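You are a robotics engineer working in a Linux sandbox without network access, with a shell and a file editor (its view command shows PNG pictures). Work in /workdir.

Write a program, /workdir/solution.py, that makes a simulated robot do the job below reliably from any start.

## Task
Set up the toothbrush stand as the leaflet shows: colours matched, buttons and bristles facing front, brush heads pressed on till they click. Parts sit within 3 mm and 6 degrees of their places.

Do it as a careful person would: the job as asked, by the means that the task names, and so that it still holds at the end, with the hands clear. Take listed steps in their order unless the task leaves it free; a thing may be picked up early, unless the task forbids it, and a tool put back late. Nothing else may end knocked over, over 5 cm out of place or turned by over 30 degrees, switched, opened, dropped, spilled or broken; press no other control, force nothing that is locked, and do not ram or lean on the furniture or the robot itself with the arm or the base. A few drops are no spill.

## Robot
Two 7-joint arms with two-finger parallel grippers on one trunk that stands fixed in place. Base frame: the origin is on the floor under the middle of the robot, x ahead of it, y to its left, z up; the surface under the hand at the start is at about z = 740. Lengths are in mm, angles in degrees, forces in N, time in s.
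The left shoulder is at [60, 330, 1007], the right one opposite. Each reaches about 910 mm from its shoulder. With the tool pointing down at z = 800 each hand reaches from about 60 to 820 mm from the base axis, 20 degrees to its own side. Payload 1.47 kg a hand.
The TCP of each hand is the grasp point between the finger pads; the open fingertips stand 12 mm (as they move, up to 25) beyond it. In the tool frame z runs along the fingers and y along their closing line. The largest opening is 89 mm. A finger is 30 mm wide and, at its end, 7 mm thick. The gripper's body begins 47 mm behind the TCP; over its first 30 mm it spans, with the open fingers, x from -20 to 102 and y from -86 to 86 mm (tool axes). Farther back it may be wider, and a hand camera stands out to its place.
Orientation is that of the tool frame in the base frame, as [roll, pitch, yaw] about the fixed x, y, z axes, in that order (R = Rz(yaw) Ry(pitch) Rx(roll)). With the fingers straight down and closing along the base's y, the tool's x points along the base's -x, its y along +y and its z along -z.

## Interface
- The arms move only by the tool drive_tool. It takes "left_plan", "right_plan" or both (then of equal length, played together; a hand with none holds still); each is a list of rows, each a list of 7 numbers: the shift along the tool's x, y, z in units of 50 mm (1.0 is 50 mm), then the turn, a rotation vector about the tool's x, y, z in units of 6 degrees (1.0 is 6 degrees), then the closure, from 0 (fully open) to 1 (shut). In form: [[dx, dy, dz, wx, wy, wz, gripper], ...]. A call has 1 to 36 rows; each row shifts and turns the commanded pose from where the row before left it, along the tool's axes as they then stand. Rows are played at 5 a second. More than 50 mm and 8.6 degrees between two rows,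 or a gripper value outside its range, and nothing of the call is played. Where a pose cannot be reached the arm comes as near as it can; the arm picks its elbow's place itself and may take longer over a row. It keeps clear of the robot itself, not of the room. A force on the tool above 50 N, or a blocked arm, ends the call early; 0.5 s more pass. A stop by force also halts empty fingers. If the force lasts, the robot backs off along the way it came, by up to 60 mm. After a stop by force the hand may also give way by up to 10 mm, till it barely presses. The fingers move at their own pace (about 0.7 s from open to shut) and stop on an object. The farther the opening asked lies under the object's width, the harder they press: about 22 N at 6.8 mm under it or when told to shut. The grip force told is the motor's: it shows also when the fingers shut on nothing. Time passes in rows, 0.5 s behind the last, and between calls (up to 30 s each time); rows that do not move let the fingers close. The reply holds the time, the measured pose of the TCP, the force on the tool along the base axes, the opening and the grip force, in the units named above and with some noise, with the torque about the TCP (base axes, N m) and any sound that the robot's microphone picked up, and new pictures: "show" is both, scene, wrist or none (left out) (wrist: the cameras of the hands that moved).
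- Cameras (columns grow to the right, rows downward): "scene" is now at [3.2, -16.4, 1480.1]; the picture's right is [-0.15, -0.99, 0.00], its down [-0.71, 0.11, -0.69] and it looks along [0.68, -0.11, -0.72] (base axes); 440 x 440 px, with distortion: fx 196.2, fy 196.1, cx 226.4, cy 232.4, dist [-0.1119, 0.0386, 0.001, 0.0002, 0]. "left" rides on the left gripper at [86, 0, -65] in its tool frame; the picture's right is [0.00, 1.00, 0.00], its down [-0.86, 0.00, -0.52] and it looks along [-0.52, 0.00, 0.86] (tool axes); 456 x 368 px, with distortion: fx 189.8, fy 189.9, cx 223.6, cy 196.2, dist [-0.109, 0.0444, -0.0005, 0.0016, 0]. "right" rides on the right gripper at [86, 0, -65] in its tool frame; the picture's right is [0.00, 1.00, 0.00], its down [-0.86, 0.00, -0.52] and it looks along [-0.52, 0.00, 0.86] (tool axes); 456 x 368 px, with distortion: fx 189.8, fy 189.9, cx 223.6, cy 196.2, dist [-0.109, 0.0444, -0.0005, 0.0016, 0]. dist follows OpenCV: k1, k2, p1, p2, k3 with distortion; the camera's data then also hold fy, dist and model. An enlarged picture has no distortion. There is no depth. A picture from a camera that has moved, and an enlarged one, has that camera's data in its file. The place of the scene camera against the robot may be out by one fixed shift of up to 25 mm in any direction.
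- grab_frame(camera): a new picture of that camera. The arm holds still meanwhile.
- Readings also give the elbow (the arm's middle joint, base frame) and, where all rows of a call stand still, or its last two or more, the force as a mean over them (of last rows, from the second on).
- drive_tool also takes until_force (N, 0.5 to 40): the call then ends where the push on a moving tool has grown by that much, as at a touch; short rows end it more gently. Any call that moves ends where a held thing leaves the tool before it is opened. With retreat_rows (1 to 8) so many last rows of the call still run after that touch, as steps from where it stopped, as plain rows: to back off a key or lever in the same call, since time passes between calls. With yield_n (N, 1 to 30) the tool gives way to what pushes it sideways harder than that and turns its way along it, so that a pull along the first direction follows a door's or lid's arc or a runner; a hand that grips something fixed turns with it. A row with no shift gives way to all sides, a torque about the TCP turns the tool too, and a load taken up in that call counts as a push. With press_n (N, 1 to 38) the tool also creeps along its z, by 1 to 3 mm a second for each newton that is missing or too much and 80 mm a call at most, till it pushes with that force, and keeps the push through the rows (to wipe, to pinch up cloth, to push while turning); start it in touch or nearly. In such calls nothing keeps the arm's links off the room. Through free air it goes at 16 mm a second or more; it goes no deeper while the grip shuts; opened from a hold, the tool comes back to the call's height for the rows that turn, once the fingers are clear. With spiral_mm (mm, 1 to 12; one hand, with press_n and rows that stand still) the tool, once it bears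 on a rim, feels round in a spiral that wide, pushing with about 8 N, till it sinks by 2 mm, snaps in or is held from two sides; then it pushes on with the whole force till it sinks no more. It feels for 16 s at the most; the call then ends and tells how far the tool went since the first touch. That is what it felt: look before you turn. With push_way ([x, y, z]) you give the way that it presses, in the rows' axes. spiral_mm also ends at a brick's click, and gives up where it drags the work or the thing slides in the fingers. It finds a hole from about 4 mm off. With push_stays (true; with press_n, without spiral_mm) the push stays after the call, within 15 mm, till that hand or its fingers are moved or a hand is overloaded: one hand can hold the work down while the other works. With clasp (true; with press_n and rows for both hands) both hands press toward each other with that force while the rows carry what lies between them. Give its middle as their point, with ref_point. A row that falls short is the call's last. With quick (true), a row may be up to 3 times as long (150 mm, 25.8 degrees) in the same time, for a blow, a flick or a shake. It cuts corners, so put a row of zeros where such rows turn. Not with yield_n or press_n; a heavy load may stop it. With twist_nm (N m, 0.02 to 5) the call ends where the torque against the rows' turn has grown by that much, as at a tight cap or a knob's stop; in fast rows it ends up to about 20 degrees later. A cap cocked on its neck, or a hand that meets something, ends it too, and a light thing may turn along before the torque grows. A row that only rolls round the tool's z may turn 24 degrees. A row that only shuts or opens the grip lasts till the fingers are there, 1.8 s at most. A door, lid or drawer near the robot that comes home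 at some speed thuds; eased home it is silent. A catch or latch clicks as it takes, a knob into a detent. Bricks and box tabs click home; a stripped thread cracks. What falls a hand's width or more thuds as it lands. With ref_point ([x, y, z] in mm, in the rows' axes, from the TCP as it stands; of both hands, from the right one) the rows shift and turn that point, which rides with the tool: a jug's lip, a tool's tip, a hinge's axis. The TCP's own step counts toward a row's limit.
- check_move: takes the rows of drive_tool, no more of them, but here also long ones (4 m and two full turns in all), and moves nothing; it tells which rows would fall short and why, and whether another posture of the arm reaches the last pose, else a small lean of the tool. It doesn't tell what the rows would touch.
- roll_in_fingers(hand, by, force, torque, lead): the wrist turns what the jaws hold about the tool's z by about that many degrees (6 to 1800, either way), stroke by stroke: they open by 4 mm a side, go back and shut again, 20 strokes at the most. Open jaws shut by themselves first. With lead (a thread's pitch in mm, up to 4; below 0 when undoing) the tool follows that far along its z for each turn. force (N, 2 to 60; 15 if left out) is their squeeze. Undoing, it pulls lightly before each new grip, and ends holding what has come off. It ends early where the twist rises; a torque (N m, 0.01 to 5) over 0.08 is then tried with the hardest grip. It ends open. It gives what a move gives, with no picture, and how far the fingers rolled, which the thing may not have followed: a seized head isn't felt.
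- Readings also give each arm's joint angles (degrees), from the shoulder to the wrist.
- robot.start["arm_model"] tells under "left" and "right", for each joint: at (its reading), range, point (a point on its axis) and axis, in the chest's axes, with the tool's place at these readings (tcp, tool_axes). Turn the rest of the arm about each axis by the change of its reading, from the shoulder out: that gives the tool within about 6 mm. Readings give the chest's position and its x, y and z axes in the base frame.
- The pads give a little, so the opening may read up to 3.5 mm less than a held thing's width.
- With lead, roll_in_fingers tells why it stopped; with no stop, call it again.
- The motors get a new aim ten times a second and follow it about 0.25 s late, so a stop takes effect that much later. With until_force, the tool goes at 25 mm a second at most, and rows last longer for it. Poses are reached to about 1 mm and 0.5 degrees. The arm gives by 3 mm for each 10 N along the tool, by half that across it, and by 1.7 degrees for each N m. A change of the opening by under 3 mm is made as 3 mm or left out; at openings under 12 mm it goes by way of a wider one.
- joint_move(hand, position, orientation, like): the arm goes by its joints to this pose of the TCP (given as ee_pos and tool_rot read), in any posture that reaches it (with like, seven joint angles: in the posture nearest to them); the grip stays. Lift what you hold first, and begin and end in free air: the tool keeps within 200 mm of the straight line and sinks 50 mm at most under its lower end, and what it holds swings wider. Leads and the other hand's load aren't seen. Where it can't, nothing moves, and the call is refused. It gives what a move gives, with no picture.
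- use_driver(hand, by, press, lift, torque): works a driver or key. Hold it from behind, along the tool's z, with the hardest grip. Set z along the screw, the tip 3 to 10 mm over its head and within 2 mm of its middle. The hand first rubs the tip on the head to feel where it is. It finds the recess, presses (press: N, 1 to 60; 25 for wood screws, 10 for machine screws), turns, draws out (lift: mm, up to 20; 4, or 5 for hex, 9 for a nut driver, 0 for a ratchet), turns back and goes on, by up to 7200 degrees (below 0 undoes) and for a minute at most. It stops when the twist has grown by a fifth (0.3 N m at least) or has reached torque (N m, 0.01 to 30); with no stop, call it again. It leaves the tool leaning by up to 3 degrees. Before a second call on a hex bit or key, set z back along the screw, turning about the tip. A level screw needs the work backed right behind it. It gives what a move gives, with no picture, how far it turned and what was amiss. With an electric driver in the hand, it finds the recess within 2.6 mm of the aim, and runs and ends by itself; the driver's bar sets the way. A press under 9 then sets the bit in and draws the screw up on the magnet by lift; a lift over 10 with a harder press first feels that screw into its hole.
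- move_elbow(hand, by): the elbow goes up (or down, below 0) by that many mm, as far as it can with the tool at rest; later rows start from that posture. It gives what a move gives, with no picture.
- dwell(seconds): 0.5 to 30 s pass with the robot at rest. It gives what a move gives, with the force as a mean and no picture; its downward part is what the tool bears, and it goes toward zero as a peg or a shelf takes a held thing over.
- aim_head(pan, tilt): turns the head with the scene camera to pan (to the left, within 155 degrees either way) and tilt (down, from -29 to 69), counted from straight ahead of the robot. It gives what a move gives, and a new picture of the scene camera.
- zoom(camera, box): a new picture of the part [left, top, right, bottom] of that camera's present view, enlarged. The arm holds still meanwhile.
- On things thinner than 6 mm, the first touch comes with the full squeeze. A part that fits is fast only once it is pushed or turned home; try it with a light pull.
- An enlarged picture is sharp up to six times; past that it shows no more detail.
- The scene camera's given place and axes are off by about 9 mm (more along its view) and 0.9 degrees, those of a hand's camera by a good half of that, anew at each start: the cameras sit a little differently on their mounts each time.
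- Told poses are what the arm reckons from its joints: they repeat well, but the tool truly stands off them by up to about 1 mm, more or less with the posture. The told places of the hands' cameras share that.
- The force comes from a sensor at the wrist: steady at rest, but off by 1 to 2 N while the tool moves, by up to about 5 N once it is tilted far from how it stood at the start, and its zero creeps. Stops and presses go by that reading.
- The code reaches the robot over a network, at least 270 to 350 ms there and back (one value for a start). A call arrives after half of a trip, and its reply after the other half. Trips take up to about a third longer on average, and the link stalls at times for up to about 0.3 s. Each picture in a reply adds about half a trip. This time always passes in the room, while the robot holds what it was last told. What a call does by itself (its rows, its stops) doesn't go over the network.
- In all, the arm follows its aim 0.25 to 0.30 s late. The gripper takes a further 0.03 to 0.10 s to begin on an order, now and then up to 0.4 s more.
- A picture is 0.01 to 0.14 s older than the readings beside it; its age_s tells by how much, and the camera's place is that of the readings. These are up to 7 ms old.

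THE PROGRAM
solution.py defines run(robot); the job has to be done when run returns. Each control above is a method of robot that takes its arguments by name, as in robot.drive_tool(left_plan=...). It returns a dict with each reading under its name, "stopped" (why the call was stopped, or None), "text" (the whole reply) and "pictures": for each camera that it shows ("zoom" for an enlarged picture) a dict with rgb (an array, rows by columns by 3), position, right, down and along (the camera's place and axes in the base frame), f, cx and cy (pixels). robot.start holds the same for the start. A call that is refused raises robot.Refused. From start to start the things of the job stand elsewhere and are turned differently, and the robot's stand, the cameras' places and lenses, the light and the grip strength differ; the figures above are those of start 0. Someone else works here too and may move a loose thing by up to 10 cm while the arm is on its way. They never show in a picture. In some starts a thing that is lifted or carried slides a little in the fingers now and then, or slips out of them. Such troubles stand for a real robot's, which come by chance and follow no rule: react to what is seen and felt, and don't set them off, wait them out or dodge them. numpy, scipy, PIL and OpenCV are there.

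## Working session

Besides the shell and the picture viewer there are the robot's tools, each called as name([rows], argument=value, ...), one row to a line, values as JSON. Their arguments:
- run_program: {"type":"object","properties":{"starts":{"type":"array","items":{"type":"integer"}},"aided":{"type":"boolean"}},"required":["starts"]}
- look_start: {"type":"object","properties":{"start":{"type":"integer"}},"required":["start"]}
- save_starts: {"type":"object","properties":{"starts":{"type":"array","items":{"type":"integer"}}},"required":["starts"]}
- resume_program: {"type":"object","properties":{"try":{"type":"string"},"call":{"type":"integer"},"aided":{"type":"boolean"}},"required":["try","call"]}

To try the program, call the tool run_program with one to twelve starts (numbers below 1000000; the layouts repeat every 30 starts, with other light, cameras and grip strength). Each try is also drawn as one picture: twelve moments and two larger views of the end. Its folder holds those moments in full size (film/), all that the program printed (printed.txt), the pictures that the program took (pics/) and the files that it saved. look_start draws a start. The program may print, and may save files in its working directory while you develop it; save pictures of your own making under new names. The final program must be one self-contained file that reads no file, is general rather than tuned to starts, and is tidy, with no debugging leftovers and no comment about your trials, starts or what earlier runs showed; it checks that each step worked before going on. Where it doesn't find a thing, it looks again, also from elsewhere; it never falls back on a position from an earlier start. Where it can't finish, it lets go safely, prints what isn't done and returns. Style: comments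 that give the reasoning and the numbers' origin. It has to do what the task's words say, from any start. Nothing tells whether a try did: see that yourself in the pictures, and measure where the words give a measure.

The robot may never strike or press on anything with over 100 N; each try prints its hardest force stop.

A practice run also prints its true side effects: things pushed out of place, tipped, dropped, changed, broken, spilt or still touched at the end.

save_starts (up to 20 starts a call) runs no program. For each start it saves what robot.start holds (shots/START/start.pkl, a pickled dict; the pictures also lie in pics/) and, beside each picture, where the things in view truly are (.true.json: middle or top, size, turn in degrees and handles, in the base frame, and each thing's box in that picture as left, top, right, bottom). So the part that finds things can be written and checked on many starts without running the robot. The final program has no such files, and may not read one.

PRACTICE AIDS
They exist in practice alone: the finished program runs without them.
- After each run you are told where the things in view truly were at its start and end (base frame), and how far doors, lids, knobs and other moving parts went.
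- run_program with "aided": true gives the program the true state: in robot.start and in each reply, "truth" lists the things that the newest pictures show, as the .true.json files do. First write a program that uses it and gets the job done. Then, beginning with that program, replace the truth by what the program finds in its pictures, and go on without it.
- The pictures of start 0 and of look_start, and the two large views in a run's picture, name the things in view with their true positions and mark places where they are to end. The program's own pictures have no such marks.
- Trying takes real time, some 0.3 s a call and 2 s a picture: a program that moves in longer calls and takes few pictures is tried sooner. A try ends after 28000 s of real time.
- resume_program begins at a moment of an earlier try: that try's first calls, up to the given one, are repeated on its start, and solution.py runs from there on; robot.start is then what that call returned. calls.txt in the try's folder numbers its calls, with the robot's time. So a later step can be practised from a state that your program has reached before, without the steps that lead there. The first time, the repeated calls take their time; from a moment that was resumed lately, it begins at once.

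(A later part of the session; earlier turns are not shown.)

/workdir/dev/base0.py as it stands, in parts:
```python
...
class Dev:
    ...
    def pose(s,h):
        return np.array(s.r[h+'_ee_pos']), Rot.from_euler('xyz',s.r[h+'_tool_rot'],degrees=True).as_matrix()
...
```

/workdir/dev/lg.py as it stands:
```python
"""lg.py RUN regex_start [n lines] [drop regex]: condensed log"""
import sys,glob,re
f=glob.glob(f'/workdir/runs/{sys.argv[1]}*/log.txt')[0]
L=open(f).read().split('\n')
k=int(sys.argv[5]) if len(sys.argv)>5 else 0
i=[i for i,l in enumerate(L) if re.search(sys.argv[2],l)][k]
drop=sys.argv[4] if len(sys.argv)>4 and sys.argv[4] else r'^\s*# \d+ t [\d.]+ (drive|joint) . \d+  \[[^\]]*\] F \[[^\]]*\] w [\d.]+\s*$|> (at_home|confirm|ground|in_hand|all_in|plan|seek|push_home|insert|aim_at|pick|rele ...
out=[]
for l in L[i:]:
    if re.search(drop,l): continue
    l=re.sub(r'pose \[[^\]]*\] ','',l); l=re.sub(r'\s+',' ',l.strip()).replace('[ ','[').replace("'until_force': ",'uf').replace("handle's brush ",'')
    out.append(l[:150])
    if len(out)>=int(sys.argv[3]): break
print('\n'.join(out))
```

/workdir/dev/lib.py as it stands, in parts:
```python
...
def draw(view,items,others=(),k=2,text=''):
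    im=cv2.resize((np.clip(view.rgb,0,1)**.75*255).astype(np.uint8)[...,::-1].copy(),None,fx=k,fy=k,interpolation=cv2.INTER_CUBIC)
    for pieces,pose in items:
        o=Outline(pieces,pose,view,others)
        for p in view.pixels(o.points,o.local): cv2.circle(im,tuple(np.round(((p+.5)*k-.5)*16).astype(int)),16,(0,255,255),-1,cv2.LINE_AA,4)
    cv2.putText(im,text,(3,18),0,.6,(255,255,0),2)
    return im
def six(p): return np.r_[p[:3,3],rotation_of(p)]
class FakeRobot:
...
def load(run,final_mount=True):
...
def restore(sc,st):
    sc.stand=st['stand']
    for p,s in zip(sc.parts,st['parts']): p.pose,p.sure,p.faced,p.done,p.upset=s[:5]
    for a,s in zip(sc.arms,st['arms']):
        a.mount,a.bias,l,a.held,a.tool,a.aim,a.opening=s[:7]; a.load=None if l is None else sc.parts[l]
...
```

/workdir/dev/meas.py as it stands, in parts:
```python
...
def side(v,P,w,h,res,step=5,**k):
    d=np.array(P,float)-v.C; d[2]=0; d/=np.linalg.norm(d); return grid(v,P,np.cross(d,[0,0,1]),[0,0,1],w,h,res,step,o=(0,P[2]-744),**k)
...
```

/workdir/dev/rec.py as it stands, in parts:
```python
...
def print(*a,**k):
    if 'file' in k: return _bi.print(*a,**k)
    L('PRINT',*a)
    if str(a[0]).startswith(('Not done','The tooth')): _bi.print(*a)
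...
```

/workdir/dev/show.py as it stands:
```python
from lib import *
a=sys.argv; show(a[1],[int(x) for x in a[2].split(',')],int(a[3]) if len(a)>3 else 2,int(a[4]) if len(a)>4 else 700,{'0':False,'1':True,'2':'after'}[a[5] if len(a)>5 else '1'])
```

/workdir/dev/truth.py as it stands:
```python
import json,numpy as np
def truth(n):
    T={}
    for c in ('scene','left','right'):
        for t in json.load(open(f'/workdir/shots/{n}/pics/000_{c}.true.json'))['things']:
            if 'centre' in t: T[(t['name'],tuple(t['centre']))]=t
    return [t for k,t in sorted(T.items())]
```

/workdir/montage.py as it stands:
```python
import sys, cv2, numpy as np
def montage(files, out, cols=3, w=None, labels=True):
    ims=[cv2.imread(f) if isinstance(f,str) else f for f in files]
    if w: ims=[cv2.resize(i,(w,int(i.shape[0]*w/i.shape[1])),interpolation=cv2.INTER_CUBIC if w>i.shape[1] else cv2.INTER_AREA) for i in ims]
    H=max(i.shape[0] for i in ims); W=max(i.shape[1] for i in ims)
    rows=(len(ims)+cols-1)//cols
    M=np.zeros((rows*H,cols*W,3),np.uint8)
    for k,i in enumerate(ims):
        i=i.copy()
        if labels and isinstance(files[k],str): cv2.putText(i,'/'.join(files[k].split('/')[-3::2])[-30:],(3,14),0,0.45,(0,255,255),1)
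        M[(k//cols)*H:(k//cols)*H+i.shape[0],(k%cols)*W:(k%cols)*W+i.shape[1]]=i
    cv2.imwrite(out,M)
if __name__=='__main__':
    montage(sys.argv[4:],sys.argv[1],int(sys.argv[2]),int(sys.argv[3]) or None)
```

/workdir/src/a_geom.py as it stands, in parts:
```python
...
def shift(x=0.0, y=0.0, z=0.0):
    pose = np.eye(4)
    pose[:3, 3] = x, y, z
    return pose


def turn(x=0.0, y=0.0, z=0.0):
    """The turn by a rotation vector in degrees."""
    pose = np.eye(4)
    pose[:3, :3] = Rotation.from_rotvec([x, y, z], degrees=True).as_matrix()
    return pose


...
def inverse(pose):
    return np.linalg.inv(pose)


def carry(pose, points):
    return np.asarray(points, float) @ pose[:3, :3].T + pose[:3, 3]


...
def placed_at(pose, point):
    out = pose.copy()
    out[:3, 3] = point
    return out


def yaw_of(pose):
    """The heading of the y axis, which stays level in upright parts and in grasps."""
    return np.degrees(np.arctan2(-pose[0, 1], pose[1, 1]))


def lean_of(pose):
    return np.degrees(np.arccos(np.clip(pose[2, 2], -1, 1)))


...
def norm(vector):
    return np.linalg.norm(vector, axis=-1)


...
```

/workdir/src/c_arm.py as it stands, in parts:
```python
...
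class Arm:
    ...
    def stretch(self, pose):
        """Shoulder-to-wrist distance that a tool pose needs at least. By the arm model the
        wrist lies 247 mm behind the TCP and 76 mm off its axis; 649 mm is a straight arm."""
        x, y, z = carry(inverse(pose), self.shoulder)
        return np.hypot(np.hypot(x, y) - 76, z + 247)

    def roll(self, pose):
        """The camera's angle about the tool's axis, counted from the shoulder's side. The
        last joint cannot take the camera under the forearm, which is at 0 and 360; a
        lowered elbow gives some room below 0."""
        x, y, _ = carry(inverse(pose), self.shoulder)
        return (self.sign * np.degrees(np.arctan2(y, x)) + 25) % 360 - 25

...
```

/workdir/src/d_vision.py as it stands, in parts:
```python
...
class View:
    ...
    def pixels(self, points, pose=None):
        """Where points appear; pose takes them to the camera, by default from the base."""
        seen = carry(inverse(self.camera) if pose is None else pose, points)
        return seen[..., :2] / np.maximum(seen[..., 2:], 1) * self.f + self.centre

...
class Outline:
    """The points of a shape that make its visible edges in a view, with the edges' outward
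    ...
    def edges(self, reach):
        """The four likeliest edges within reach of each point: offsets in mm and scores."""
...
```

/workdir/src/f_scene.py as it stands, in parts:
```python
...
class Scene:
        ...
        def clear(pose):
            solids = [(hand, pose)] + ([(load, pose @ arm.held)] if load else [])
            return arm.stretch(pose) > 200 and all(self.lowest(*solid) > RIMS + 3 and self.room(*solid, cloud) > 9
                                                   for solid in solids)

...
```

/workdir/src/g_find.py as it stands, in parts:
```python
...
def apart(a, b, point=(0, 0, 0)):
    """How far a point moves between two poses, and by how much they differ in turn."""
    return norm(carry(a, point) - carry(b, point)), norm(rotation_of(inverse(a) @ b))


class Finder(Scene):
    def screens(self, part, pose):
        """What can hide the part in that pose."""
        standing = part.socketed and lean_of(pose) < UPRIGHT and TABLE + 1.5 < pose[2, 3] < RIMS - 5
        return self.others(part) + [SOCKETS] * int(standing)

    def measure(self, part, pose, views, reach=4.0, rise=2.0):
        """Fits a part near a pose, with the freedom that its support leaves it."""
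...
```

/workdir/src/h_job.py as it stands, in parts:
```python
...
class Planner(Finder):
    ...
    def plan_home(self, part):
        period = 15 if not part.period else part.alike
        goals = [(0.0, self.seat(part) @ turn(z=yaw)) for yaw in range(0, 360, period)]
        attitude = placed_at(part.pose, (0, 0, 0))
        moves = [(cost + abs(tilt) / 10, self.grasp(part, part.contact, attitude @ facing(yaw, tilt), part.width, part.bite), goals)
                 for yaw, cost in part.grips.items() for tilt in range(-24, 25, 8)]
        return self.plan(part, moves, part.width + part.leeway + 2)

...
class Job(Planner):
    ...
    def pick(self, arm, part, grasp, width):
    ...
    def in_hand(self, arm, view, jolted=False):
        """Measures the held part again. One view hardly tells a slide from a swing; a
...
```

```bash
cd /workdir/dev; grep -h "fall short\|out of reach" ../runs/01[5-8]*/log.txt | sed 's/^ *//' | cut -c1-230 | awk '{k=$3 $4 $5 $6 $(NF-6); if(c[k]++<2)print}' | head -30; python3 - <<'E'
from lib import *
sc,V,d=load('018_start1'); a=sc.arms[1]
for n in(24,25): print(six(V[n].tool),a.stretch(V[n].tool),a.roll(V[n].tool))
for z in (772,797,850): print(a.stretch(placed_at(V[25].tool,(312,-344,z))))
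m=FakeRobot().start['arm_model']; import pprint
for j in m['left']['joints'] if isinstance(m['left'],dict) and 'joints' in m['left'] else m['left']: print(j)
print({k:v for k,v in m['left'].items() if k!='joints'})
E
```

```text
# 169 check: right hand would fall short: row 14, 15, 16, 17, 18, 19, 20, 21, 22, 23 (row 14: joint 3, 5 at its end (1 is at the shoulder); short by 3.0 mm and 7.0 degrees; another posture of the arm reaches the l
# 87 check: left hand would fall short: row 23 (row 23: the arm is stretched; short by 5.0 mm and 0.0 degrees; no clear posture reaches the last pose from here; it does with the tool turned by [-14.0, -2.0, -4.0]
# 99 check: left hand would fall short: row 3, 4, 5, 6, 7, 8, 9, 10 (row 3: joint 4 at its end (1 is at the shoulder); short by 39.0 mm and 1.0 degrees; another posture of the arm reaches the last pose)
# 100 t 204.1 drive l 24  [ 312.7 -343.1  797.2] F [-0.6 -0.3 -0.3] w 18.0  left hand out of reach, approached as far as the arm can: row 2 (row 2: joint 4 at its end (1 is at the shoulder); short by 37.0 mm and 2.0 degrees)
# 102 check: left hand would fall short: row 3, 4, 5, 6, 7, 8, 9, 10 (row 3: joint 4 at its end (1 is at the shoulder); short by 37.0 mm and 0.0 degrees; another posture of the arm reaches the last pose)
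# 103 t 207.4 drive l 24  [ 312.2 -342.2  797.6] F [-0.5 -0.4 -0.6] w 18.0  left hand out of reach, approached as far as the arm can: row 2 (row 2: joint 4 at its end (1 is at the shoulder); short by 37.0 mm and 2.0 degrees)
# 105 t 212.1 drive l 10  [ 312.2 -340.8  929.5] F [-0.4  0.   0.2] w 34.0  left hand out of reach, approached as far as the arm can: row 10 (row 10: the arm is stretched; short by 15.0 mm and 0.0 degrees)
# 118 check: left hand would fall short: row 23 (row 23: the arm is stretched; short by 10.0 mm and 1.0 degrees; no clear posture reaches the last pose from here; it does with the tool turned by [-14.0, -2.0, -4.0
< approach RAISED Setback('out of reach')
< approach RAISED Setback('out of reach')
# 145 t 278.5 drive l 12  [ 317.4 -341.3  922.8] F [-0.6 -0.2  0.6] w 31.2  left hand out of reach, approached as far as the arm can: row 11 (row 11: the arm is stretched; short by 8.0 mm and 0.0 degrees)
# 146 t 280.0 drive l 23  [ 316.4 -340.5  926.7] F [-0.4 -0.1  0.6] w 31.2  left hand out of reach, approached as far as the arm can: row 1 (row 1: the arm is stretched; short by 18.0 mm and 0.0 degrees)
# 162 check: left hand would fall short: row 23 (row 23: the arm would meet the other arm; short by 13.0 mm and 1.0 degrees; no clear posture reaches the last pose from here; it does with the tool turned by [-14.0
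[ 309.82 -338.86  944.66   -9.64  163.91    0.64] 646.1581621658752 78.13790950383809
[ 310.23 -342.53  797.72   -9.44  163.75    1.33] 628.9953127797589 81.27388116698889
630.3769130585857
630.8456002316474
635.0751314714965
at
range
point
axis
slides
tcp
tool_axes
{'at': [112.72, -48.07, -82.28, 98.55, -47.52, 89.86, -145.61], 'range': [[-175.0, 175.0], [-116.0, 118.0], [-175.0, 175.0], [-3.0, 181.0], [-175.0, 175.0], [-95.0, 178.0], [-175.0, 175.0]], 'point': [[60.0, 330.0, 0.0], [60.0, 330.0, 0.0], [144.2, 531.1, 195.8], [190.4, 506.6, 201.0], [505.7, 361.2, 253.2], [505.7, 361.2, 253.2], [568.7, 318.4, 156.4]], 'axis': [[0.0, 0.0, -1.0], [0.9224, -0.3863, 0.0], [-0.2874, -0.6862, -0.6682], [0.3797, 0.5589, -0.7372], [-0.8268, 0.5624, 0.0005], [0.5624, 0.8268, 0.0004], [-0.0019, 0.0008, 1.0]], 'slides': [False, False, False, False, False, False, False], 'tcp': [569.0, 318.3, 6.6], 'tool_axes': [[-1.0, -0.0029, -0.0019], [-0.0029, 1.0, -0.0008], [0.0019, -0.0008, -1.0]]}
```

```bash
cd /workdir/dev; cat > plansim.py <<'E'
from lib import *
KIND={'Pan':'drip pan','Tube':'paste tube','Timer':'sand timer','Beaker':'beaker','Handle':'toothbrush handle','Ring':'name ring','Head':'brush head','Hood':'bristle hood'}
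def setup(n):
    job=Job(FakeRobot(n)); T=truth(n)
    hs=sorted([t for t in T if 'toothbrush handle' in t['name']],key=lambda t:t['centre'][1])
    job.stand=shift(round((hs[1]['centre'][0]-(0 if n<3 else 88.6-0)-(98 if n<3 else 0)-26.4)/50)*50+26.4,round((hs[1]['centre'][1]-255)/50)*50-35.6,781)
    used=set()
    for p in job.parts:
        ts=sorted([t for t in T if KIND[type(p).__name__] in t['name'] and id(t) not in used],key=lambda t:t['centre'][1])
        t=ts[0]; used.add(id(t))
        R=turn(z=t['yaw']+90); c=np.array(t['centre'])-carry(R,p.middle)
        p.pose=placed_at(R,c); p.sure=p.faced=True
    for a in job.arms: a.can_follow=lambda *g:True; a.joints[2]=0; a.tool=a.aim=a.park.copy()
    job.make_way=lambda arm:None
    return job
if __name__=='__main__':
  for n in map(int,sys.argv[1].split(',')):
    job=setup(n); out=[]
    for p in job.parts:
        c=job.plan_home(p)
        if c is None: out.append(p.name+' NONE')
        else:
            arm,g,goal=c; pick=p.pose@g; place=goal@g
            tilt=180-lean_of(pick); tilt*=np.sign(pick[2,0])*-1 if tilt>1 else 1
            out.append('%s:%s y%d/%d t%d s%d/%d r%d/%d'%(p.name[0]+p.name.split()[-1][:4],arm.side[0],yaw_of(pick),yaw_of(place),round(tilt),arm.stretch(placed_at(pick,(*pick[:2,3],945))),arm.stretch(shift(z=35)@place),arm.roll(pick),arm.roll(place)))
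            p.pose=goal
        p.done=True
    print(n,job.stand[:2,3],' | '.join(out))
E
time python3 plansim.py 0,1,3,4,5,10,13
```

```text
0 [576.4 -35.6] dpan:r y180/180 t0 s362/480 r180/212 | ptube:r y-144/-90 t-16 s471/595 r144/119 | stime:r y96/119 t0 s481/601 r272/268 | bbeak:r y-149/-120 t0 s535/565 r143/142 | ghand:l y25/9 t8 s557/596 r41/51 | phand:l y-174/-149 t0 s572/577 r192/245 | bhand:l y61/30 t0 s568/540 r59/59 | gring:r y1/-30 t0 s608/523 r49/53 | pring:l y-179/149 t0 s390/589 r190/185 | bring:l y90/59 t0 s384/552 r89/89 | ghead:l y-179/180 t-16 s449/590 r198/222 | phead:l y-179/180 t-8 s467/576 r188/216 | bhead:l y-179/180 t0 s500/571 r179/209 | ghood:l y10/0 t16 s428/592 r35/42 | phood:l y21/0 t8 s387/578 r32/36 | bhood:l y-179/180 t0 s439/574 r179/209
1 [476.4 -35.6] dpan:l y7/0 t24 s646/375 r85/57 | ptube:r y-117/89 t0 s386/557 r130/308 | stime:r y-154/-120 t0 s377/518 r154/153 | bbeak:r y-113/-75 t0 s425/477 r105/101 | ghand:l y19/0 t8 s462/524 r37/48 | phand:l y9/29 t0 s471/502 r17/71 | bhand:l y64/29 t0 s462/459 r63/65 | gring:l y95/74 t0 s332/562 r122/121 | pring:l y95/74 t0 s304/515 r110/116 | bring:l y-175/149 t0 s289/474 r185/185 | ghead:l y-175/180 t0 s431/581 r204/226 | phead:l y-175/180 t0 s407/536 r194/221 | bhead:l y-175/180 t0 s396/496 r184/215 | ghood:l y141/180 t0 s399/584 r162/226 | phood:l y124/180 t0 s357/539 r131/221 | bhood:l y-175/180 t0 s339/500 r184/215
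3 [426.4 114.4] dpan:l y0/0 t0 s516/312 r64/34 | ptube:l y89/89 t0 s556/402 r135/106 | stime:r y98/119 t0 s350/576 r283/287 | bbeak:r y-105/-75 t0 s402/519 r116/117 | ghand:l y25/9 t0 s422/419 r25/48 | phand:l y-174/-149 t0 s427/381 r175/240 | bhand:l y59/30 t0 s445/352 r41/51 | gring:r y-90/-120 t-8 s617/448 r157/164 | pring:l y89/30 t-16 s287/436 r60/57 | bring:l y-90/-150 t0 s289/371 r238/231 | ghead:l y180/180 t0 s358/459 r180/218 | phead:l y180/180 t0 s364/425 r168/210 | bhead:l y180/180 t0 s384/400 r157/201 | ghood:l y180/180 t0 s303/463 r180/218 | phood:l y141/180 t0 s334/430 r124/210 | bhood:l y180/180 t0 s332/404 r153/201
4 [426.4 -35.6] dpan:l y0/0 t16 s622/366 r76/56 | ptube:r y-90/-90 t0 s402/520 r101/131 | stime:r y-117/-90 t0 s344/478 r123/126 | bbeak:r y75/120 t0 s399/434 r276/269 | ghand:l y25/9 t0 s445/518 r43/60 | phand:l y-174/-149 t0 s427/467 r194/254 | bhand:l y59/30 t0 s422/422 r59/68 | gring:l y89/74 t0 s289/531 r121/125 | pring:r y0/-30 t0 s591/438 r66/68 | bring:l y180/134 t8 s290/476 r179/173 | ghead:l y180/180 t0 s384/551 r202/230 | phead:l y180/180 t0 s364/504 r191/225 | bhead:l y180/180 t0 s358/462 r179/218 | ghood:l y-145/180 t0 s359/554 r243/230 | phood:l y-92/180 t0 s389/507 r274/225 | bhood:l y180/180 t0 s303/466 r179/219
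5 [526.4  64.4] dpan:l y7/0 t0 s608/422 r67/32 | ptube:l y97/89 t-8 s609/494 r138/106 | stime:r y-157/-135 t-8 s387/577 r171/173 | bbeak:r y81/105 t0 s464/567 r285/287 | ghand:l y25/9 t0 s516/522 r30/45 | phand:l y-174/-149 t0 s514/485 r182/239 | bhand:l y59/30 t0 s523/455 r49/52 | gring:l y180/149 t0 s338/535 r188/185 | pring:l y-90/-120 t0 s335/499 r265/269 | bring:l y-90/-135 t0 s347/470 r253/247 | ghead:l y180/180 t0 s449/555 r186/216 | phead:l y180/180 t0 s447/520 r177/209 | bhead:l y180/180 t0 s457/492 r167/202 | ghood:l y180/180 t0 s391/558 r187/216 | phood:l y112/89 t0 s393/523 r104/119 | bhood:l y180/180 t0 s399/496 r165/202
10 [526.4 -85.6] dpan:r y-177/180 t0 s295/411 r168/210 | ptube:r y-134/-90 t0 s418/568 r139/121 | stime:r y-135/-105 t0 s392/535 r130/132 | bbeak:r y78/105 t0 s468/502 r270/274 | ghand:l y14/0 t8 s517/592 r36/47 | phand:l y4/29 t0 s526/569 r17/71 | bhand:l y59/30 t0 s515/526 r64/66 | gring:r y0/-30 t0 s534/463 r52/50 | pring:l y89/74 t0 s352/581 r109/116 | bring:l y89/59 t0 s337/539 r97/96 | ghead:r y180/180 t0 s615/486 r223/200 | phead:l y180/180 t0 s461/599 r194/221 | bhead:l y180/180 t0 s448/558 r185/216 | ghood:r y180/180 t0 s571/489 r227/200 | phood:l y-158/180 t0 s470/602 r220/221 | bhood:l y180/180 t0 s390/561 r186/216
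13 [526.4 -35.6] dpan:r y180/180 t0 s320/438 r180/215 | ptube:r y103/-90 t0 s497/595 r260/125 | stime:r y-84/-45 t0 s459/558 r76/76 | bbeak:r y91/104 t0 s429/521 r274/279 | ghand:l y25/9 t0 s533/584 r40/53 | phand:l y-174/-149 t0 s518/539 r192/248 | bhand:l y59/30 t0 s513/499 r59/62 | gring:l y89/74 t0 s362/595 r113/118 | pring:l y-90/-120 t0 s341/551 r281/278 | bring:l y-90/-120 t0 s334/512 r269/272 | ghead:l y180/180 t-8 s433/586 r199/224 | phead:l y180/180 t0 s452/570 r188/218 | bhead:l y180/180 t0 s446/533 r179/212 | ghood:r y180/180 t0 s607/506 r230/205 | phood:l y-101/180 t0 s418/573 r268/218 | bhood:l y180/180 t0 s387/536 r179/212
real	0m22.706s
user	0m23.664s
sys	0m0.068s
```

```bash
cd /workdir/dev; python3 lg.py 018_start2 "install blue handle's" 42; python3 lg.py 018_start2 "install blue handle$" 40
```

```text
> install blue head
< at_home False off seat [29.79 302.64 -154.12 0.02 -0. -2.74] | off home [31.43 302.56 -153.89 -0. -0. -3.06]
view 90 call 460
view 91 call 463
fit [-1.45 5.46 0.87 -0. -0. 1.15] 0.96
< confirm True yaw -1.8 mine-true [0.48 1.46 0.86] dyaw -0.8 tilt 0
# 465 t 807.9 drive l 10 {uf4} [504.1 346.6 817.1] F [-0.1 0.3 0.5] w 24.9
view 92 call 469
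fit [-0.04 0.09 -1.62 0.09 0.03 -0. ] 0.39
fit [-0.01 0.5 -0.52 0.34 0.01 0.01] 0.42
fit [0.06 0.43 1.02 0.28 -0.05 0. ] 0.38
fit [-0.07 0.16 0.91 0.11 0.03 0.01] 0.28
fit [2.95 0.35 0.39 0.24 -2.86 -0.02] 0.46
fit [5.54 0.73 -2.78 0.51 -4.97 0.04] 0.47
fit [0.15 0.14 2.08 0.13 0.09 -0. ] 0.38
fit [3.31 0.85 2.36 0.56 -3.13 0.05] 0.50
< in_hand None held [12.59 -0.78 73.67 -178.55 0.03 17.16] mine-true [4.02 -1.35 -1.67] dyaw -0.0 tilt 1
fit [-0.56 -0.22 0. -0.02 0.01 -0. ] 0.58
# 473 t 826.0 drive l 24 {uf3.0} [478.2 37.6 972.1] F [-0.2 0.4 0.8] w 10.8 stopped in row 24
> click left blue head
# 474 t 831.5 drive l 35 {uf14} [478.5 37.5 972.2] F [-0.2 0.2 1.6] w 10.8 stopped in row 23
# 475 t 837.2 drive l 35 {uf19} [478.8 37. 972.1] F [-0.1 0.5 1.7] w 10.8 stopped in row 25
# 476 t 842.9 drive l 35 {uf25} [480. 34.9 971.2] F [-0.3 0.7 2.4] w 10.8 stopped in row 25
> twist left blue head
# 478 t 845.4 drive l 2 [480.7 34.9 970.8] F [-0.1 0.6 0.2] w 24.9 heard: thud
view 93 call 480
fit [-0. 0. 0.1 0. -0. 0.66] 0.02
< confirm False yaw 0.1 mine-true [2.82 67.75 -1.64] dyaw -0.9 tilt 0
< release RAISED Setback('it did not stay')
> recover
> find blue head
> survey 2.22 68.35 0
view 94 call 485
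view 95 call 488
view 96 call 491
fit [5.81 4.1 0. -0. -0. -1.55] 0.82
< confirm True yaw 75.2 mine-true [0.94 0.26 0.35] dyaw -1.8 tilt 0
< seek False yaw 0.1 mine-true [2.82 67.75 -1.64] dyaw -0.9 tilt 0 cpu 3.4
< seek True yaw -80.6 mine-true [-0.1 0.24 1.4 ] dyaw -62.6 tilt 91 cpu 59.8
< survey None cpu 63.8
< find None cpu 63.8
> stand_up blue head
> install blue handle
< at_home False off seat [100.1 221.8 -18.44 -0. -0.01 -22.11] | off home [100.1 221.8 -18.44 -0. -0.01 -22.11]
view 45 call 200
view 46 call 203
fit [0.43 0.37 0.4 -0. -0. -0.69] 0.75
< confirm True yaw -22.7 mine-true [0.44 1.64 0.96] dyaw 3.3 tilt 0
# 205 t 369.6 drive l 19 {uf4} [575.3 260.8 858.7] F [0.5 0. 0.3] w 39.6
view 47 call 209
fit [0.1 0.12 -2.01 0.09 -0.04 -0.02] 0.12
fit [-0.12 -0.04 -1.29 -0.01 0.05 -0. ] 0.15
fit [0.08 0.09 -0.26 0. -0.04 0.07] 0.17
fit [-0.06 -0.01 0.73 -0.03 0.01 0.02] 0.17
fit [-4.91 -1.47 -1.9 -0.76 2.67 0.58] 0.18
fit [-0.12 0.12 -2.55 0.03 0.27 -0.43] 0.23
fit [-6.91 -2.13 0.14 -1.16 3.64 0.32] 0.20
fit [0.98 0.48 1.35 0.27 -0.62 -0.06] 0.20
< in_hand None held [0.77 -0.34 115. -177.06 -31.33 -0.03] mine-true [-0.02 -1.03 -0.5 ] dyaw 3.2 tilt 1
fit [-0.94 0.24 0.01 -0. 0. -0.03] 0.90
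# 213 t 385.6 drive l 23 {uf4.0} [474.9 38.3 878.1] F [0.2 0.2 0.8] w 26.0 stopped in row 23
view 48 call 216
fit [-0.04 0.14 0.45 -0.11 -0.05 0.47] 0.60
< confirm False yaw 0.2 mine-true [-0.55 0.38 0.11] dyaw 3.2 tilt 0
< release RAISED Setback('it did not stay')
> recover
> find blue handle
> survey -1.00 71.80 0
view 49 call 221
view 50 call 224
view 51 call 227
fit [0.8 -0.05 1.26 0. 0. -0. ] 0.75
< confirm True yaw -0.0 mine-true [0.98 -0.46 -0.99] dyaw 1.0 tilt 0
fit [0.2 -0.36 0.47 0. -0. -1.31] 0.71
< confirm True yaw -4.5 mine-true [0.88 0.3 1.24] dyaw -3.5 tilt 0
fit [-0.37 -0.63 0.47 -0. -0. 0.46] 0.81
< confirm True yaw 76.8 mine-true [0.6 -0.33 0.35] dyaw -0.2 tilt 0
< seek True yaw -0.9 mine-true [0.12 0.18 0.71] dyaw 2.1 tilt 0
< at_home False off seat [-0.09 -0.07 0.72 -0.01 -0.07 13.95] | off home [-0.09 -0.07 0.72 -0.01 -0.07 13.95]
view 52 call 231
view 53 call 234
fit [-0.04 0.1 -0.38 -0.04 -0.02 -16.83] 0.64
```

```bash
cd /workdir/dev; cat t6.py; cat > t6.py <<'E'
"""replay of in-hand fits: t6.py RUN..."""
from lib import *
import lib
NAMES={'Pan':'drip pan','Tube':'paste tube','Timer':'sand timer','Beaker':'beaker','Handle':'toothbrush handle','Ring':'name ring','Head':'brush head','Hood':'bristle hood'}
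F=[]; old=lib.fit
def nf(*a,**k):
    r=old(*a,**k); F.append(r[1]); return r
lib.fit=nf
for run in sys.argv[1:]:
    sc,V,d=load(run); last=None
    for v,r in zip(V,d['views']):
        restore(sc,r['state']); a=v.arm
        if not a.load or a.load is last: last=a.load; continue
        last=p=a.load; F.clear(); h0=a.held; sc.in_hand(a,v)
        c=carry(v.tool@a.held,p.middle); ts=[t for t in r['truth'] if NAMES[type(p).__name__] in t['name'] and 'centre' in t]
        t=min(ts,key=lambda t:norm(c-t['centre'])) if ts else None
        print(run,v.n,p.name,np.array(F),'change',six(inverse(h0)@a.held),'' if t is None else c-t['centre'])
E
python3 t6.py 018_start0 018_start1 018_start2 018_start4
```

```text
import sys
from lib import *
sc,V,d=load(sys.argv[1]); ims=[]
for n in map(int,sys.argv[2].split(',')):
    v=V[n]; restore(sc,d['views'][n]['state']); a=v.arm
    b=six(a.held); sc.in_hand(a,v); print(n,a.load.name,b,six(a.held))
    items=[(a.load.pieces,v.tool@a.held)]
    im=draw(v,items,[],k=3); c=v.pixels(carry(v.tool@a.held,a.load.points))*3
    x0,y0=np.maximum(c.min(0)-90,0).astype(int); x1,y1=(c.max(0)+90).astype(int)
    cv2.imwrite(f'/tmp/v{n}.png',im[y0:y1,x0:x1]); ims.append(f'/tmp/v{n}.png')
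import subprocess; subprocess.run(['python3','/workdir/montage.py','/workdir/tmp/t.png',str(len(ims)),'400']+ims)
018_start0 26 drip pan [0.77] change [-0.28 -0.11  0.69 -0.22  0.51  0.05] [-0.49  2.29  0.1 ]
018_start0 30 paste tube [0.44 0.44 0.47 0.48 0.46 0.44 0.44 0.43] change [ 0.04 -0.28 -4.43 -0.1   0.01  0.01] [-0.3   0.17 -5.49]
018_start0 38 sand timer [0.42 0.07 0.23 0.31 0.19 0.25 0.23 0.27] change [ 0. -0.  0. -0. -0.  0.] [ 2.16 -1.24  0.97]
018_start0 41 sand timer [0.73 0.72 0.24 0.21 0.74 0.73 0.17 0.35] change [-0.23 -0.03 -0.09 -0.03  0.13 -0.  ] [0.19 0.46 0.08]
018_start0 52 sand timer [0.4  0.41 0.16 0.24 0.33 0.38 0.17 0.3 ] change [ 0.  0.  0. -0. -0.  0.] [-0.79  2.04 -1.46]
018_start0 56 beaker [0.81] change [ 0.76  0.23 -0.42  0.09 -0.33  0.01] [-0.52  2.22 -1.3 ]
018_start0 60 green handle [0.33 0.32 0.24 0.16 0.36 0.15 0.32 0.13] change [-0.  0.  0.  0.  0.  0.] [-0.68  3.33  0.44]
018_start0 65 pink handle [0.78] change [-0.05 -1.45 -0.35 -0.57  0.03  3.21] [-0.71  2.42  0.36]
018_start0 70 blue handle [0.35 0.34 0.36 0.36 0.28 0.31 0.35 0.39] change [-0.  0.  0.  0.  0.  0.] [-1.11 -0.16 -0.34]
018_start0 75 green name ring [0.4  0.37 0.36 0.06 0.36 0.27 0.42 0.55] change [-4.33  0.33 -5.25  0.14 17.61 -0.09] [-4.76  1.7  -5.58]
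018_start0 82 green name ring [1.] change [0.03 0.4  1.64 0.11 0.01 0.  ] [-1.27  1.89  0.54]
018_start0 86 pink name ring [0.56 0.51 0.56 0.15 0.56 0.58 0.38 0.48] change [ 0.35 -0.02  0.4   0.03 -0.09 -0.  ] [-1.42  2.98 -0.5 ]
018_start0 91 blue name ring [0.51 0.52 0.58 0.22 0.48 0.64 0.66 0.58] change [ 0.42  2.26 -2.63  2.5  -0.22 -0.02] [-1.37  4.71 -3.58]
018_start0 97 green handle's brush head [0.28 0.4  0.51 0.5  0.37 0.44 0.3  0.51] change [  0.03   0.51 -14.28   0.22  -0.02  -0.  ] [  0.01   0.17 -12.57]
018_start0 103 pink handle's brush head [0.59 0.42 0.43 0.35 0.59 0.53 0.35 0.56] change [ 0.02  0.94  0.07  0.61 -0.01  0.02] [ 0.58  0.34 -0.63]
018_start0 109 blue handle's brush head [0.64 0.4  0.4  0.32 0.68 0.52 0.3  0.53] change [-0.03  1.09  0.05  0.69  0.01  0.01] [-0.16  0.38 -0.15]
018_start0 119 green hood [0.75 0.75 0.79 0.76 0.78 0.75 0.75 0.75] change [ 0.36  0.12 -2.81  0.04 -0.17  0.  ] [-1.85  0.08 -3.09]
018_start0 126 green hood [0.63 0.63 0.3  0.3  0.6  0.63 0.29 0.04] change [-0.   -0.12  0.1  -0.07  0.   -0.02] [-0.24  2.39 -0.47]
018_start0 135 pink hood [0.91] change [-0.42  0.01  2.64  0.02  0.17  0.01] [ 0.87 -0.27  0.71]
018_start0 142 pink hood [0.88] change [ 0.11 -0.09 -1.08 -0.05 -0.02 -0.01] [-0.85  2.11 -0.38]
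018_start0 149 blue hood [0.9] change [-0.23  0.    0.8  -0.01  0.06 -0.  ] [ 1.4  -0.26  0.45]
018_start0 156 blue hood [0.89] change [-0.06 -0.02 -0.45  0.    0.02  0.  ] [-0.64  0.1  -0.25]
018_start0 163 blue hood [0.88] change [-0.02 -0.   -0.43  0.02  0.01  0.01] [-0.68 -0.34 -0.78]
018_start1 36 drip pan [0.83] change [ 0.85 -0.24  0.15 -0.28  0.13 -0.17] [-3.07  1.72  0.09]
018_start1 41 paste tube [0.58 0.6  0.55 0.32 0.62 0.59 0.32 0.49] change [ 0.48 -0.2   1.57 -0.1  -0.25 -0.  ] [-1.84  1.48  0.81]
018_start1 46 sand timer [0.36 0.36 0.21 0.18 0.26 0.3  0.12 0.24] change [-0. -0.  0.  0.  0.  0.] [-0.76 -0.21 -1.32]
018_start1 54 beaker [0.55 0.62 0.28 0.26 0.66 0.56 0.22 0.43] change [-0.36  0.68  2.46  0.36  0.23  0.  ] [-0.98 -1.35  2.  ]
018_start1 58 green handle [0.36 0.26 0.28 0.28 0.4  0.28 0.32 0.25] change [ 0. -0. -0.  0. -0.  0.] [-3.24  2.14  0.36]
018_start1 63 pink handle [0.76] change [ 0.2  -0.53  1.37 -0.18 -0.1   2.4 ] [-3.15  0.97  0.8 ]
018_start1 68 blue handle [0.3  0.22 0.23 0.26 0.31 0.32 0.26 0.36] change [0. 0. 0. 0. 0. 0.] [-3.62  1.02 -0.  ]
018_start2 21 drip pan [0.86] change [ 0.63 -0.22  0.63 -0.3   0.28 -0.15] [-1.55  0.9   0.19]
018_start2 25 paste tube [0.58 0.59 0.58 0.47 0.42 0.59 0.37 0.48] change [ 0.32 -0.03  0.22 -0.01 -0.13  0.  ] [-0.24 -0.49 -0.54]
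018_start2 29 sand timer [0.53 0.54 0.15 0.18 0.33 0.53 0.17 0.31] change [-0.39  0.57  2.06  0.27  0.17  0.  ] [ 1.13 -1.05  1.24]
018_start2 33 beaker [0.46 0.48 0.25 0.28 0.55 0.42 0.13 0.47] change [-0.64  0.22  2.43  0.15  0.39  0.  ] [ 1.95 -0.47  2.32]
018_start2 37 green handle [0.36 0.31 0.31 0.3  0.4  0.23 0.38 0.24] change [ 0.  0.  0.  0.  0. -0.] [-1.56  1.37 -0.14]
018_start2 42 pink handle [0.8] change [ 0.06 -1.23  0.91 -0.51 -0.03  2.57] [-1.01  0.96  0.38]
018_start2 47 blue handle [0.27 0.3  0.37 0.28 0.25 0.4  0.32 0.39] change [ 0.  0.  0.  0.  0. -0.] [-0.68 -0.06 -0.5 ]
018_start2 62 green name ring [0.64 0.59 0.06 0.19 0.48 0.6  0.15 0.51] change [0.1  0.33 0.67 0.08 0.03 0.  ] [-0.77  0.59  0.47]
018_start2 69 green name ring [0.72 0.73 0.73 0.18 0.65 0.61 0.63 0.47] change [ 0.41 -0.02  0.64 -0.02 -0.11  0.01] [-0.42  0.25  0.94]
018_start2 73 pink name ring [0.75] change [0.08 0.34 0.01 0.06 0.03 0.  ] [-1.    0.68 -0.73]
018_start2 77 blue name ring [0.88] change [ 0.45 -0.08  0.69  0.02 -0.12 -0.  ] [-0.55  1.54 -0.41]
018_start2 82 green handle's brush head [0.83] change [ 0.2   0.68 -0.06  0.28 -0.1   0.01] [-0.78  0.7  -0.45]
018_start2 87 pink handle's brush head [0.79] change [ 0.13  0.62 -1.03  0.27 -0.07  0.  ] [-1.29  0.2  -1.57]
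018_start2 92 blue handle's brush head [0.76] change [ 0.16  0.57 -0.89  0.22 -0.08  0.  ] [-0.06 -0.05 -1.13]
018_start2 101 green hood [0.95] change [ 0.09 -0.    0.77 -0.03 -0.02  0.01] [-1.   -0.21 -0.63]
018_start2 108 pink hood [0.95] change [-0.21  0.    1.61  0.01  0.05  0.  ] [ 0.52 -0.48  0.52]
018_start4 21 paste tube [0.7  0.71 0.39 0.43 0.46 0.7  0.43 0.52] change [-0.9   0.01  1.05  0.02  0.48  0.  ] [ 1.03 -2.04  0.28]
018_start4 25 sand timer [0.58 0.58 0.18 0.17 0.58 0.56 0.12 0.26] change [-0.53  0.37  1.84  0.17  0.35 -0.  ] [ 1.5  -2.37  0.57]
018_start4 29 beaker [0.8] change [ 0.24 -0.08  0.45 -0.05 -0.11 -0.  ] [ 0.52 -1.86 -0.4 ]
```

```bash
cd /workdir/dev; cat > ih.py <<'E'
"""ih.py RUN:views ...: overlay after in_hand"""
from lib import *
ims=[]
for arg in sys.argv[1:]:
  run,ns=arg.split(':'); sc,V,d=load(run)
  for n in map(int,ns.split(',')):
    v=V[n]; restore(sc,d['views'][n]['state']); a=v.arm
    sc.in_hand(a,v)
    im=draw(v,[(a.load.pieces,v.tool@a.held)],[],k=2)
    f=f'/tmp/v{run}{n}.png'; cv2.imwrite(f,im); ims.append(f)
import subprocess; subprocess.run(['python3','/workdir/montage.py','/workdir/tmp/t.png','3','520']+ims)
E
python3 ih.py 018_start2:37,47,29,33 018_start0:97,75
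```

```text
(no output)
```

View /workdir/tmp/t.png

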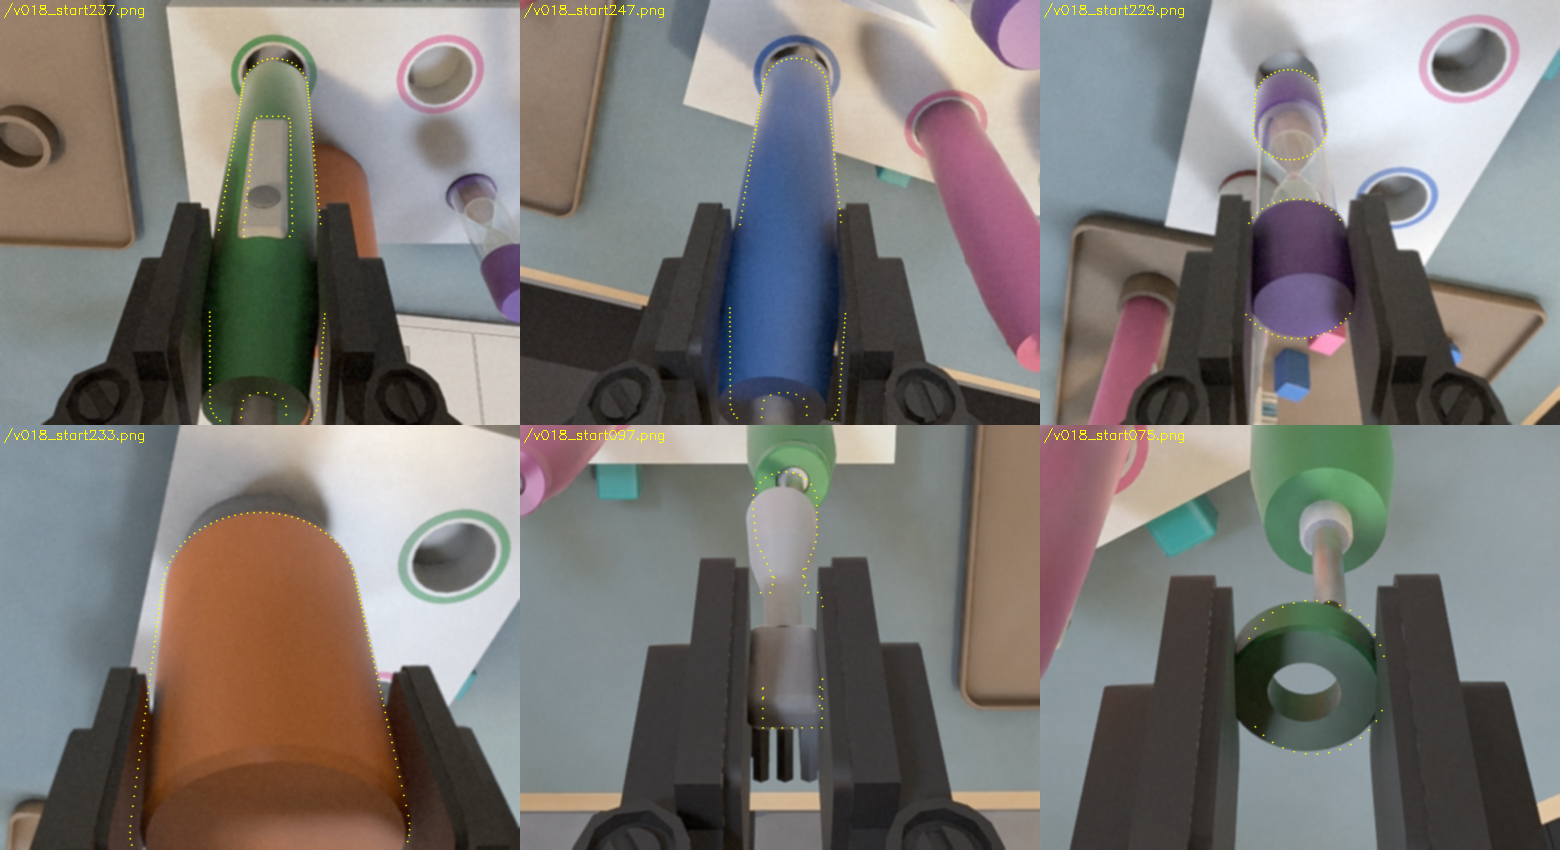

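```bash
cd /workdir/dev; cat > t10.py <<'E'
"""found share in the views after a release and before a pick"""
from lib import *
import collections
A=collections.defaultdict(list); B=collections.defaultdict(list)
for run in sys.argv[1:]:
    sc,V,d=load(run); R=d['views']
    for n in range(1,len(V)-1):
        ld=lambda k:[a[2] for a in R[k]['state']['arms'] if a[2] is not None]
        if ld(n-1) and not ld(n):
            restore(sc,R[n]['state']); p=sc.parts[ld(n-1)[0]]
            if p.pose is not None and p.sure: A[p.name].append('%.2f'%sc.measure(p,p.pose,[V[n]])[1]+'(%s:%d)'%(run[-1],n))
        if ld(n+1) and not ld(n):
            restore(sc,R[n]['state']); p=sc.parts[ld(n+1)[0]]
            if p.pose is not None and p.sure: B[p.name].append('%.2f'%sc.measure(p,p.pose,[V[n]],5.0)[1]+'(%s:%d)'%(run[-1],n))
for k in B: print(k,'| before',*B[k],'| after',*A[k])
E
python3 t10.py 018_start0 018_start1 018_start2 018_start4
```

```text
drip pan | before 0.68(0:25) 0.69(1:35) 0.54(2:20) | after 0.75(0:27) 0.68(1:38) 0.82(2:22)
paste tube | before 0.94(0:29) 0.96(1:40) 0.91(2:24) 0.93(4:20) | after 0.75(0:31) 0.89(1:43) 0.74(2:26) 0.81(4:22)
sand timer | before 0.76(0:37) 0.85(0:40) 0.63(0:51) 0.80(1:45) 0.75(2:28) 0.75(4:24) | after 0.85(0:39) 0.71(0:42) 0.79(0:53) 0.78(1:47) 0.76(2:30) 0.72(4:26)
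beaker | before 0.95(0:55) 0.99(1:53) 0.99(2:32) 0.99(4:28) | after 0.81(0:57) 0.86(1:55) 0.84(2:34) 0.85(4:30)
green handle | before 0.91(0:59) 0.89(1:57) 0.92(2:36) | after 0.79(0:61) 0.85(1:59) 0.82(2:38)
pink handle | before 0.97(0:64) 0.98(1:62) 0.99(2:41) | after 0.94(0:66) 0.93(1:64) 0.92(2:43)
blue handle | before 0.88(0:69) 0.89(1:67) 0.92(2:46) | after 0.83(0:71) 0.73(1:69) 0.81(2:48)
green name ring | before 0.97(0:74) 0.94(0:81) 0.95(2:61) 1.00(2:68) | after 1.00(0:79) 0.55(0:83) 0.97(2:66) 0.65(2:70)
pink name ring | before 1.00(0:85) 1.00(2:72) | after 0.66(0:88) 0.75(2:74)
blue name ring | before 0.93(0:90) 0.97(2:76) | after 0.71(0:93) 0.76(2:78)
green handle's brush head | before 0.99(0:96) 0.95(2:81) | after 0.91(0:99) 0.91(2:83)
pink handle's brush head | before 0.97(0:102) 0.97(2:86) | after 0.91(0:104) 0.89(2:88)
blue handle's brush head | before 0.97(0:108) 0.95(2:91) | after 0.87(0:111) 0.02(2:93)
green hood | before 1.00(0:118) 0.99(0:125) 1.00(2:100) | after 1.00(0:123) 0.97(0:127) 0.99(2:104)
pink hood | before 0.98(0:134) 0.98(0:141) 0.99(2:107) | after 1.00(0:139) 1.00(0:145) 1.00(2:111)
blue hood | before 1.00(0:148) 1.00(0:155) 1.00(0:162) | after 1.00(0:153) 1.00(0:160)
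```

```bash
cd /workdir/dev; cat > ms.py <<'E'
"""ms.py RUN:view:partname ...: overlay after measure, good points yellow, bad red"""
from lib import *
ims=[]
for arg in sys.argv[1:]:
    run,n,name=arg.split(':'); n=int(n); sc,V,d=load(run); v=V[n]; restore(sc,d['views'][n]['state'])
    p=[p for p in sc.parts if name in p.name][0]
    pose,found=sc.measure(p,p.pose,[v]); o=Outline(p.pieces,pose,v,sc.screens(p,pose)); off,s=o.edges(1.5)
    good=(s*(np.abs(off)<1.5*np.hypot(.35,.6/o.scale)[:,None])).max(1)
    im=draw(v,[],k=2,text='%.2f'%found)
    for q,g in zip(v.pixels(o.points,o.local),good): cv2.circle(im,tuple(np.round((q+.5)*2).astype(int)),2,(0,255,255) if g>.15 else (0,0,255),-1)
    f=f'/tmp/v{run}{n}.png'; cv2.imwrite(f,im); ims.append(f)
import subprocess; subprocess.run(['python3','/workdir/montage.py','/workdir/tmp/t.png',str(min(3,len(ims))),'520']+ims)
E
python3 ms.py 018_start2:20:pan 018_start0:25:pan 018_start1:38:pan "018_start0:83:green name" "018_start0:88:pink name" 018_start0:51:timer
```

```text
(no output)
```

View /workdir/tmp/t.png

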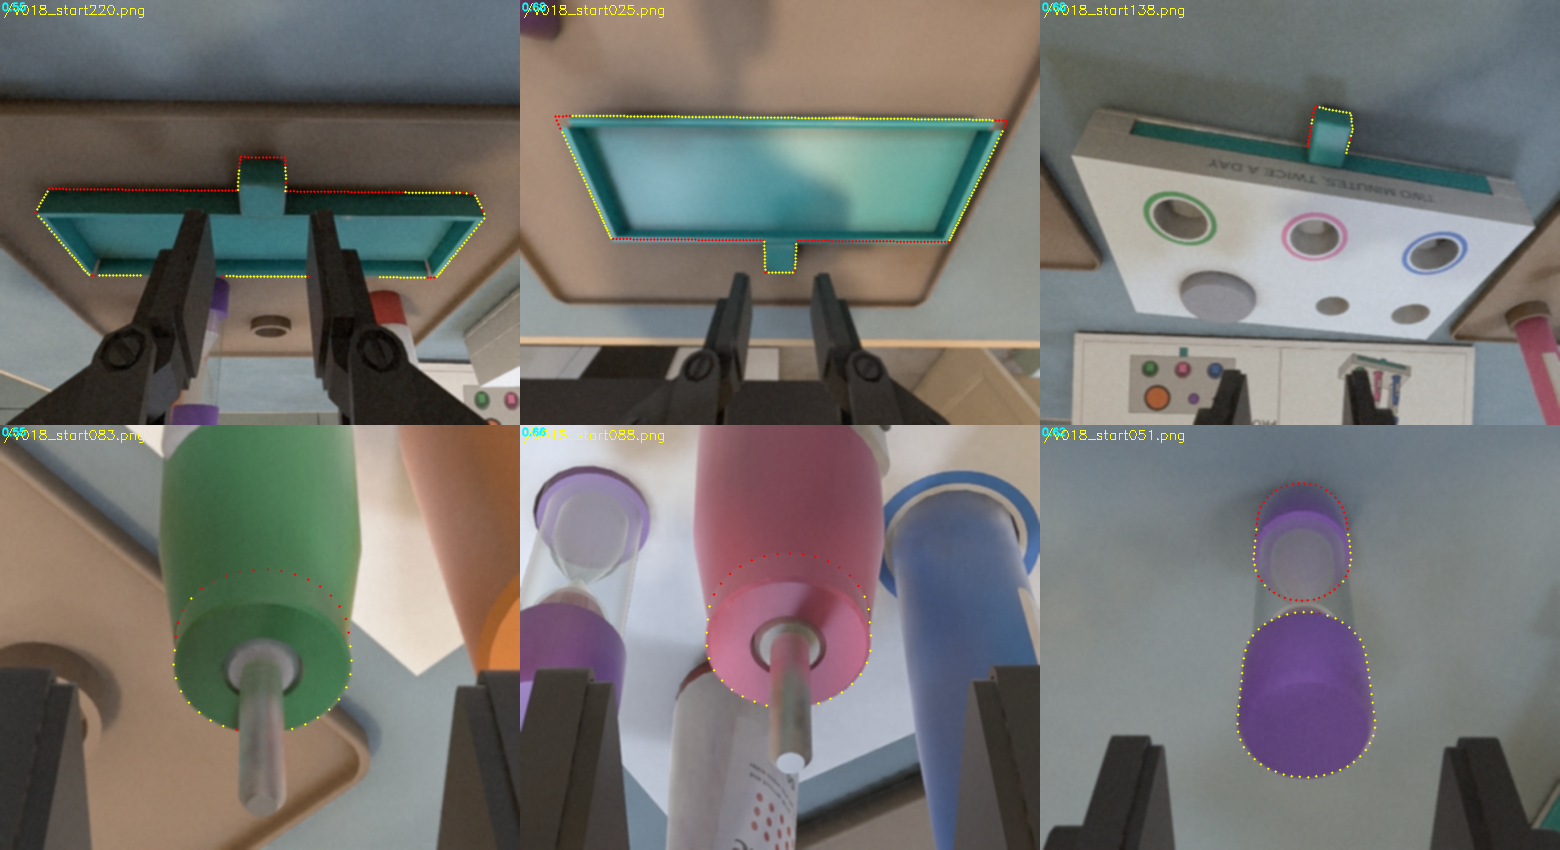

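```bash
cd /workdir/dev; cat > t11.py <<'E'
"""found share at wrong places"""
from lib import *
import collections
B=collections.defaultdict(list); rng=np.random.default_rng(0)
for run in sys.argv[1:]:
    sc,V,d=load(run); R=d['views']
    for n in range(1,len(V)-1):
        ld=lambda k:[a[2] for a in R[k]['state']['arms'] if a[2] is not None]
        if ld(n+1) and not ld(n):
            restore(sc,R[n]['state']); p=sc.parts[ld(n+1)[0]]
            if p.pose is not None and p.sure:
                good=sc.measure(p,p.pose,[V[n]],5.0)[0]
                for k in range(8):
                    a=rng.uniform(0,6.3); r=rng.uniform(8,22)
                    pose,f=sc.measure(p,shift(r*np.cos(a),r*np.sin(a))@good,[V[n]],5.0)
                    if apart(pose,good)[0]>4: B[type(p).__name__].append(f)
for k in B: print(k,len(B[k]),np.percentile(B[k],[50,80,95,100]))
E
python3 t11.py 018_start0 018_start1 018_start2 018_start4
```

```text
Pan 5 [0.37 0.46 0.65 0.71]
Tube 17 [0.49 0.65 0.77 0.8 ]
Timer 32 [0.11 0.19 0.37 0.41]
Beaker 7 [0.05 0.1  0.16 0.19]
Handle 35 [0.29 0.41 0.54 0.57]
Ring 59 [0.1  0.14 0.19 0.22]
Head 31 [0.29 0.39 0.47 0.48]
Hood 51 [0.11 0.43 0.51 0.52]
```

```bash
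cd /workdir/dev; python3 show.py 018_start0 114,115,116,130 2 700 0
```

```text
(no output)
```

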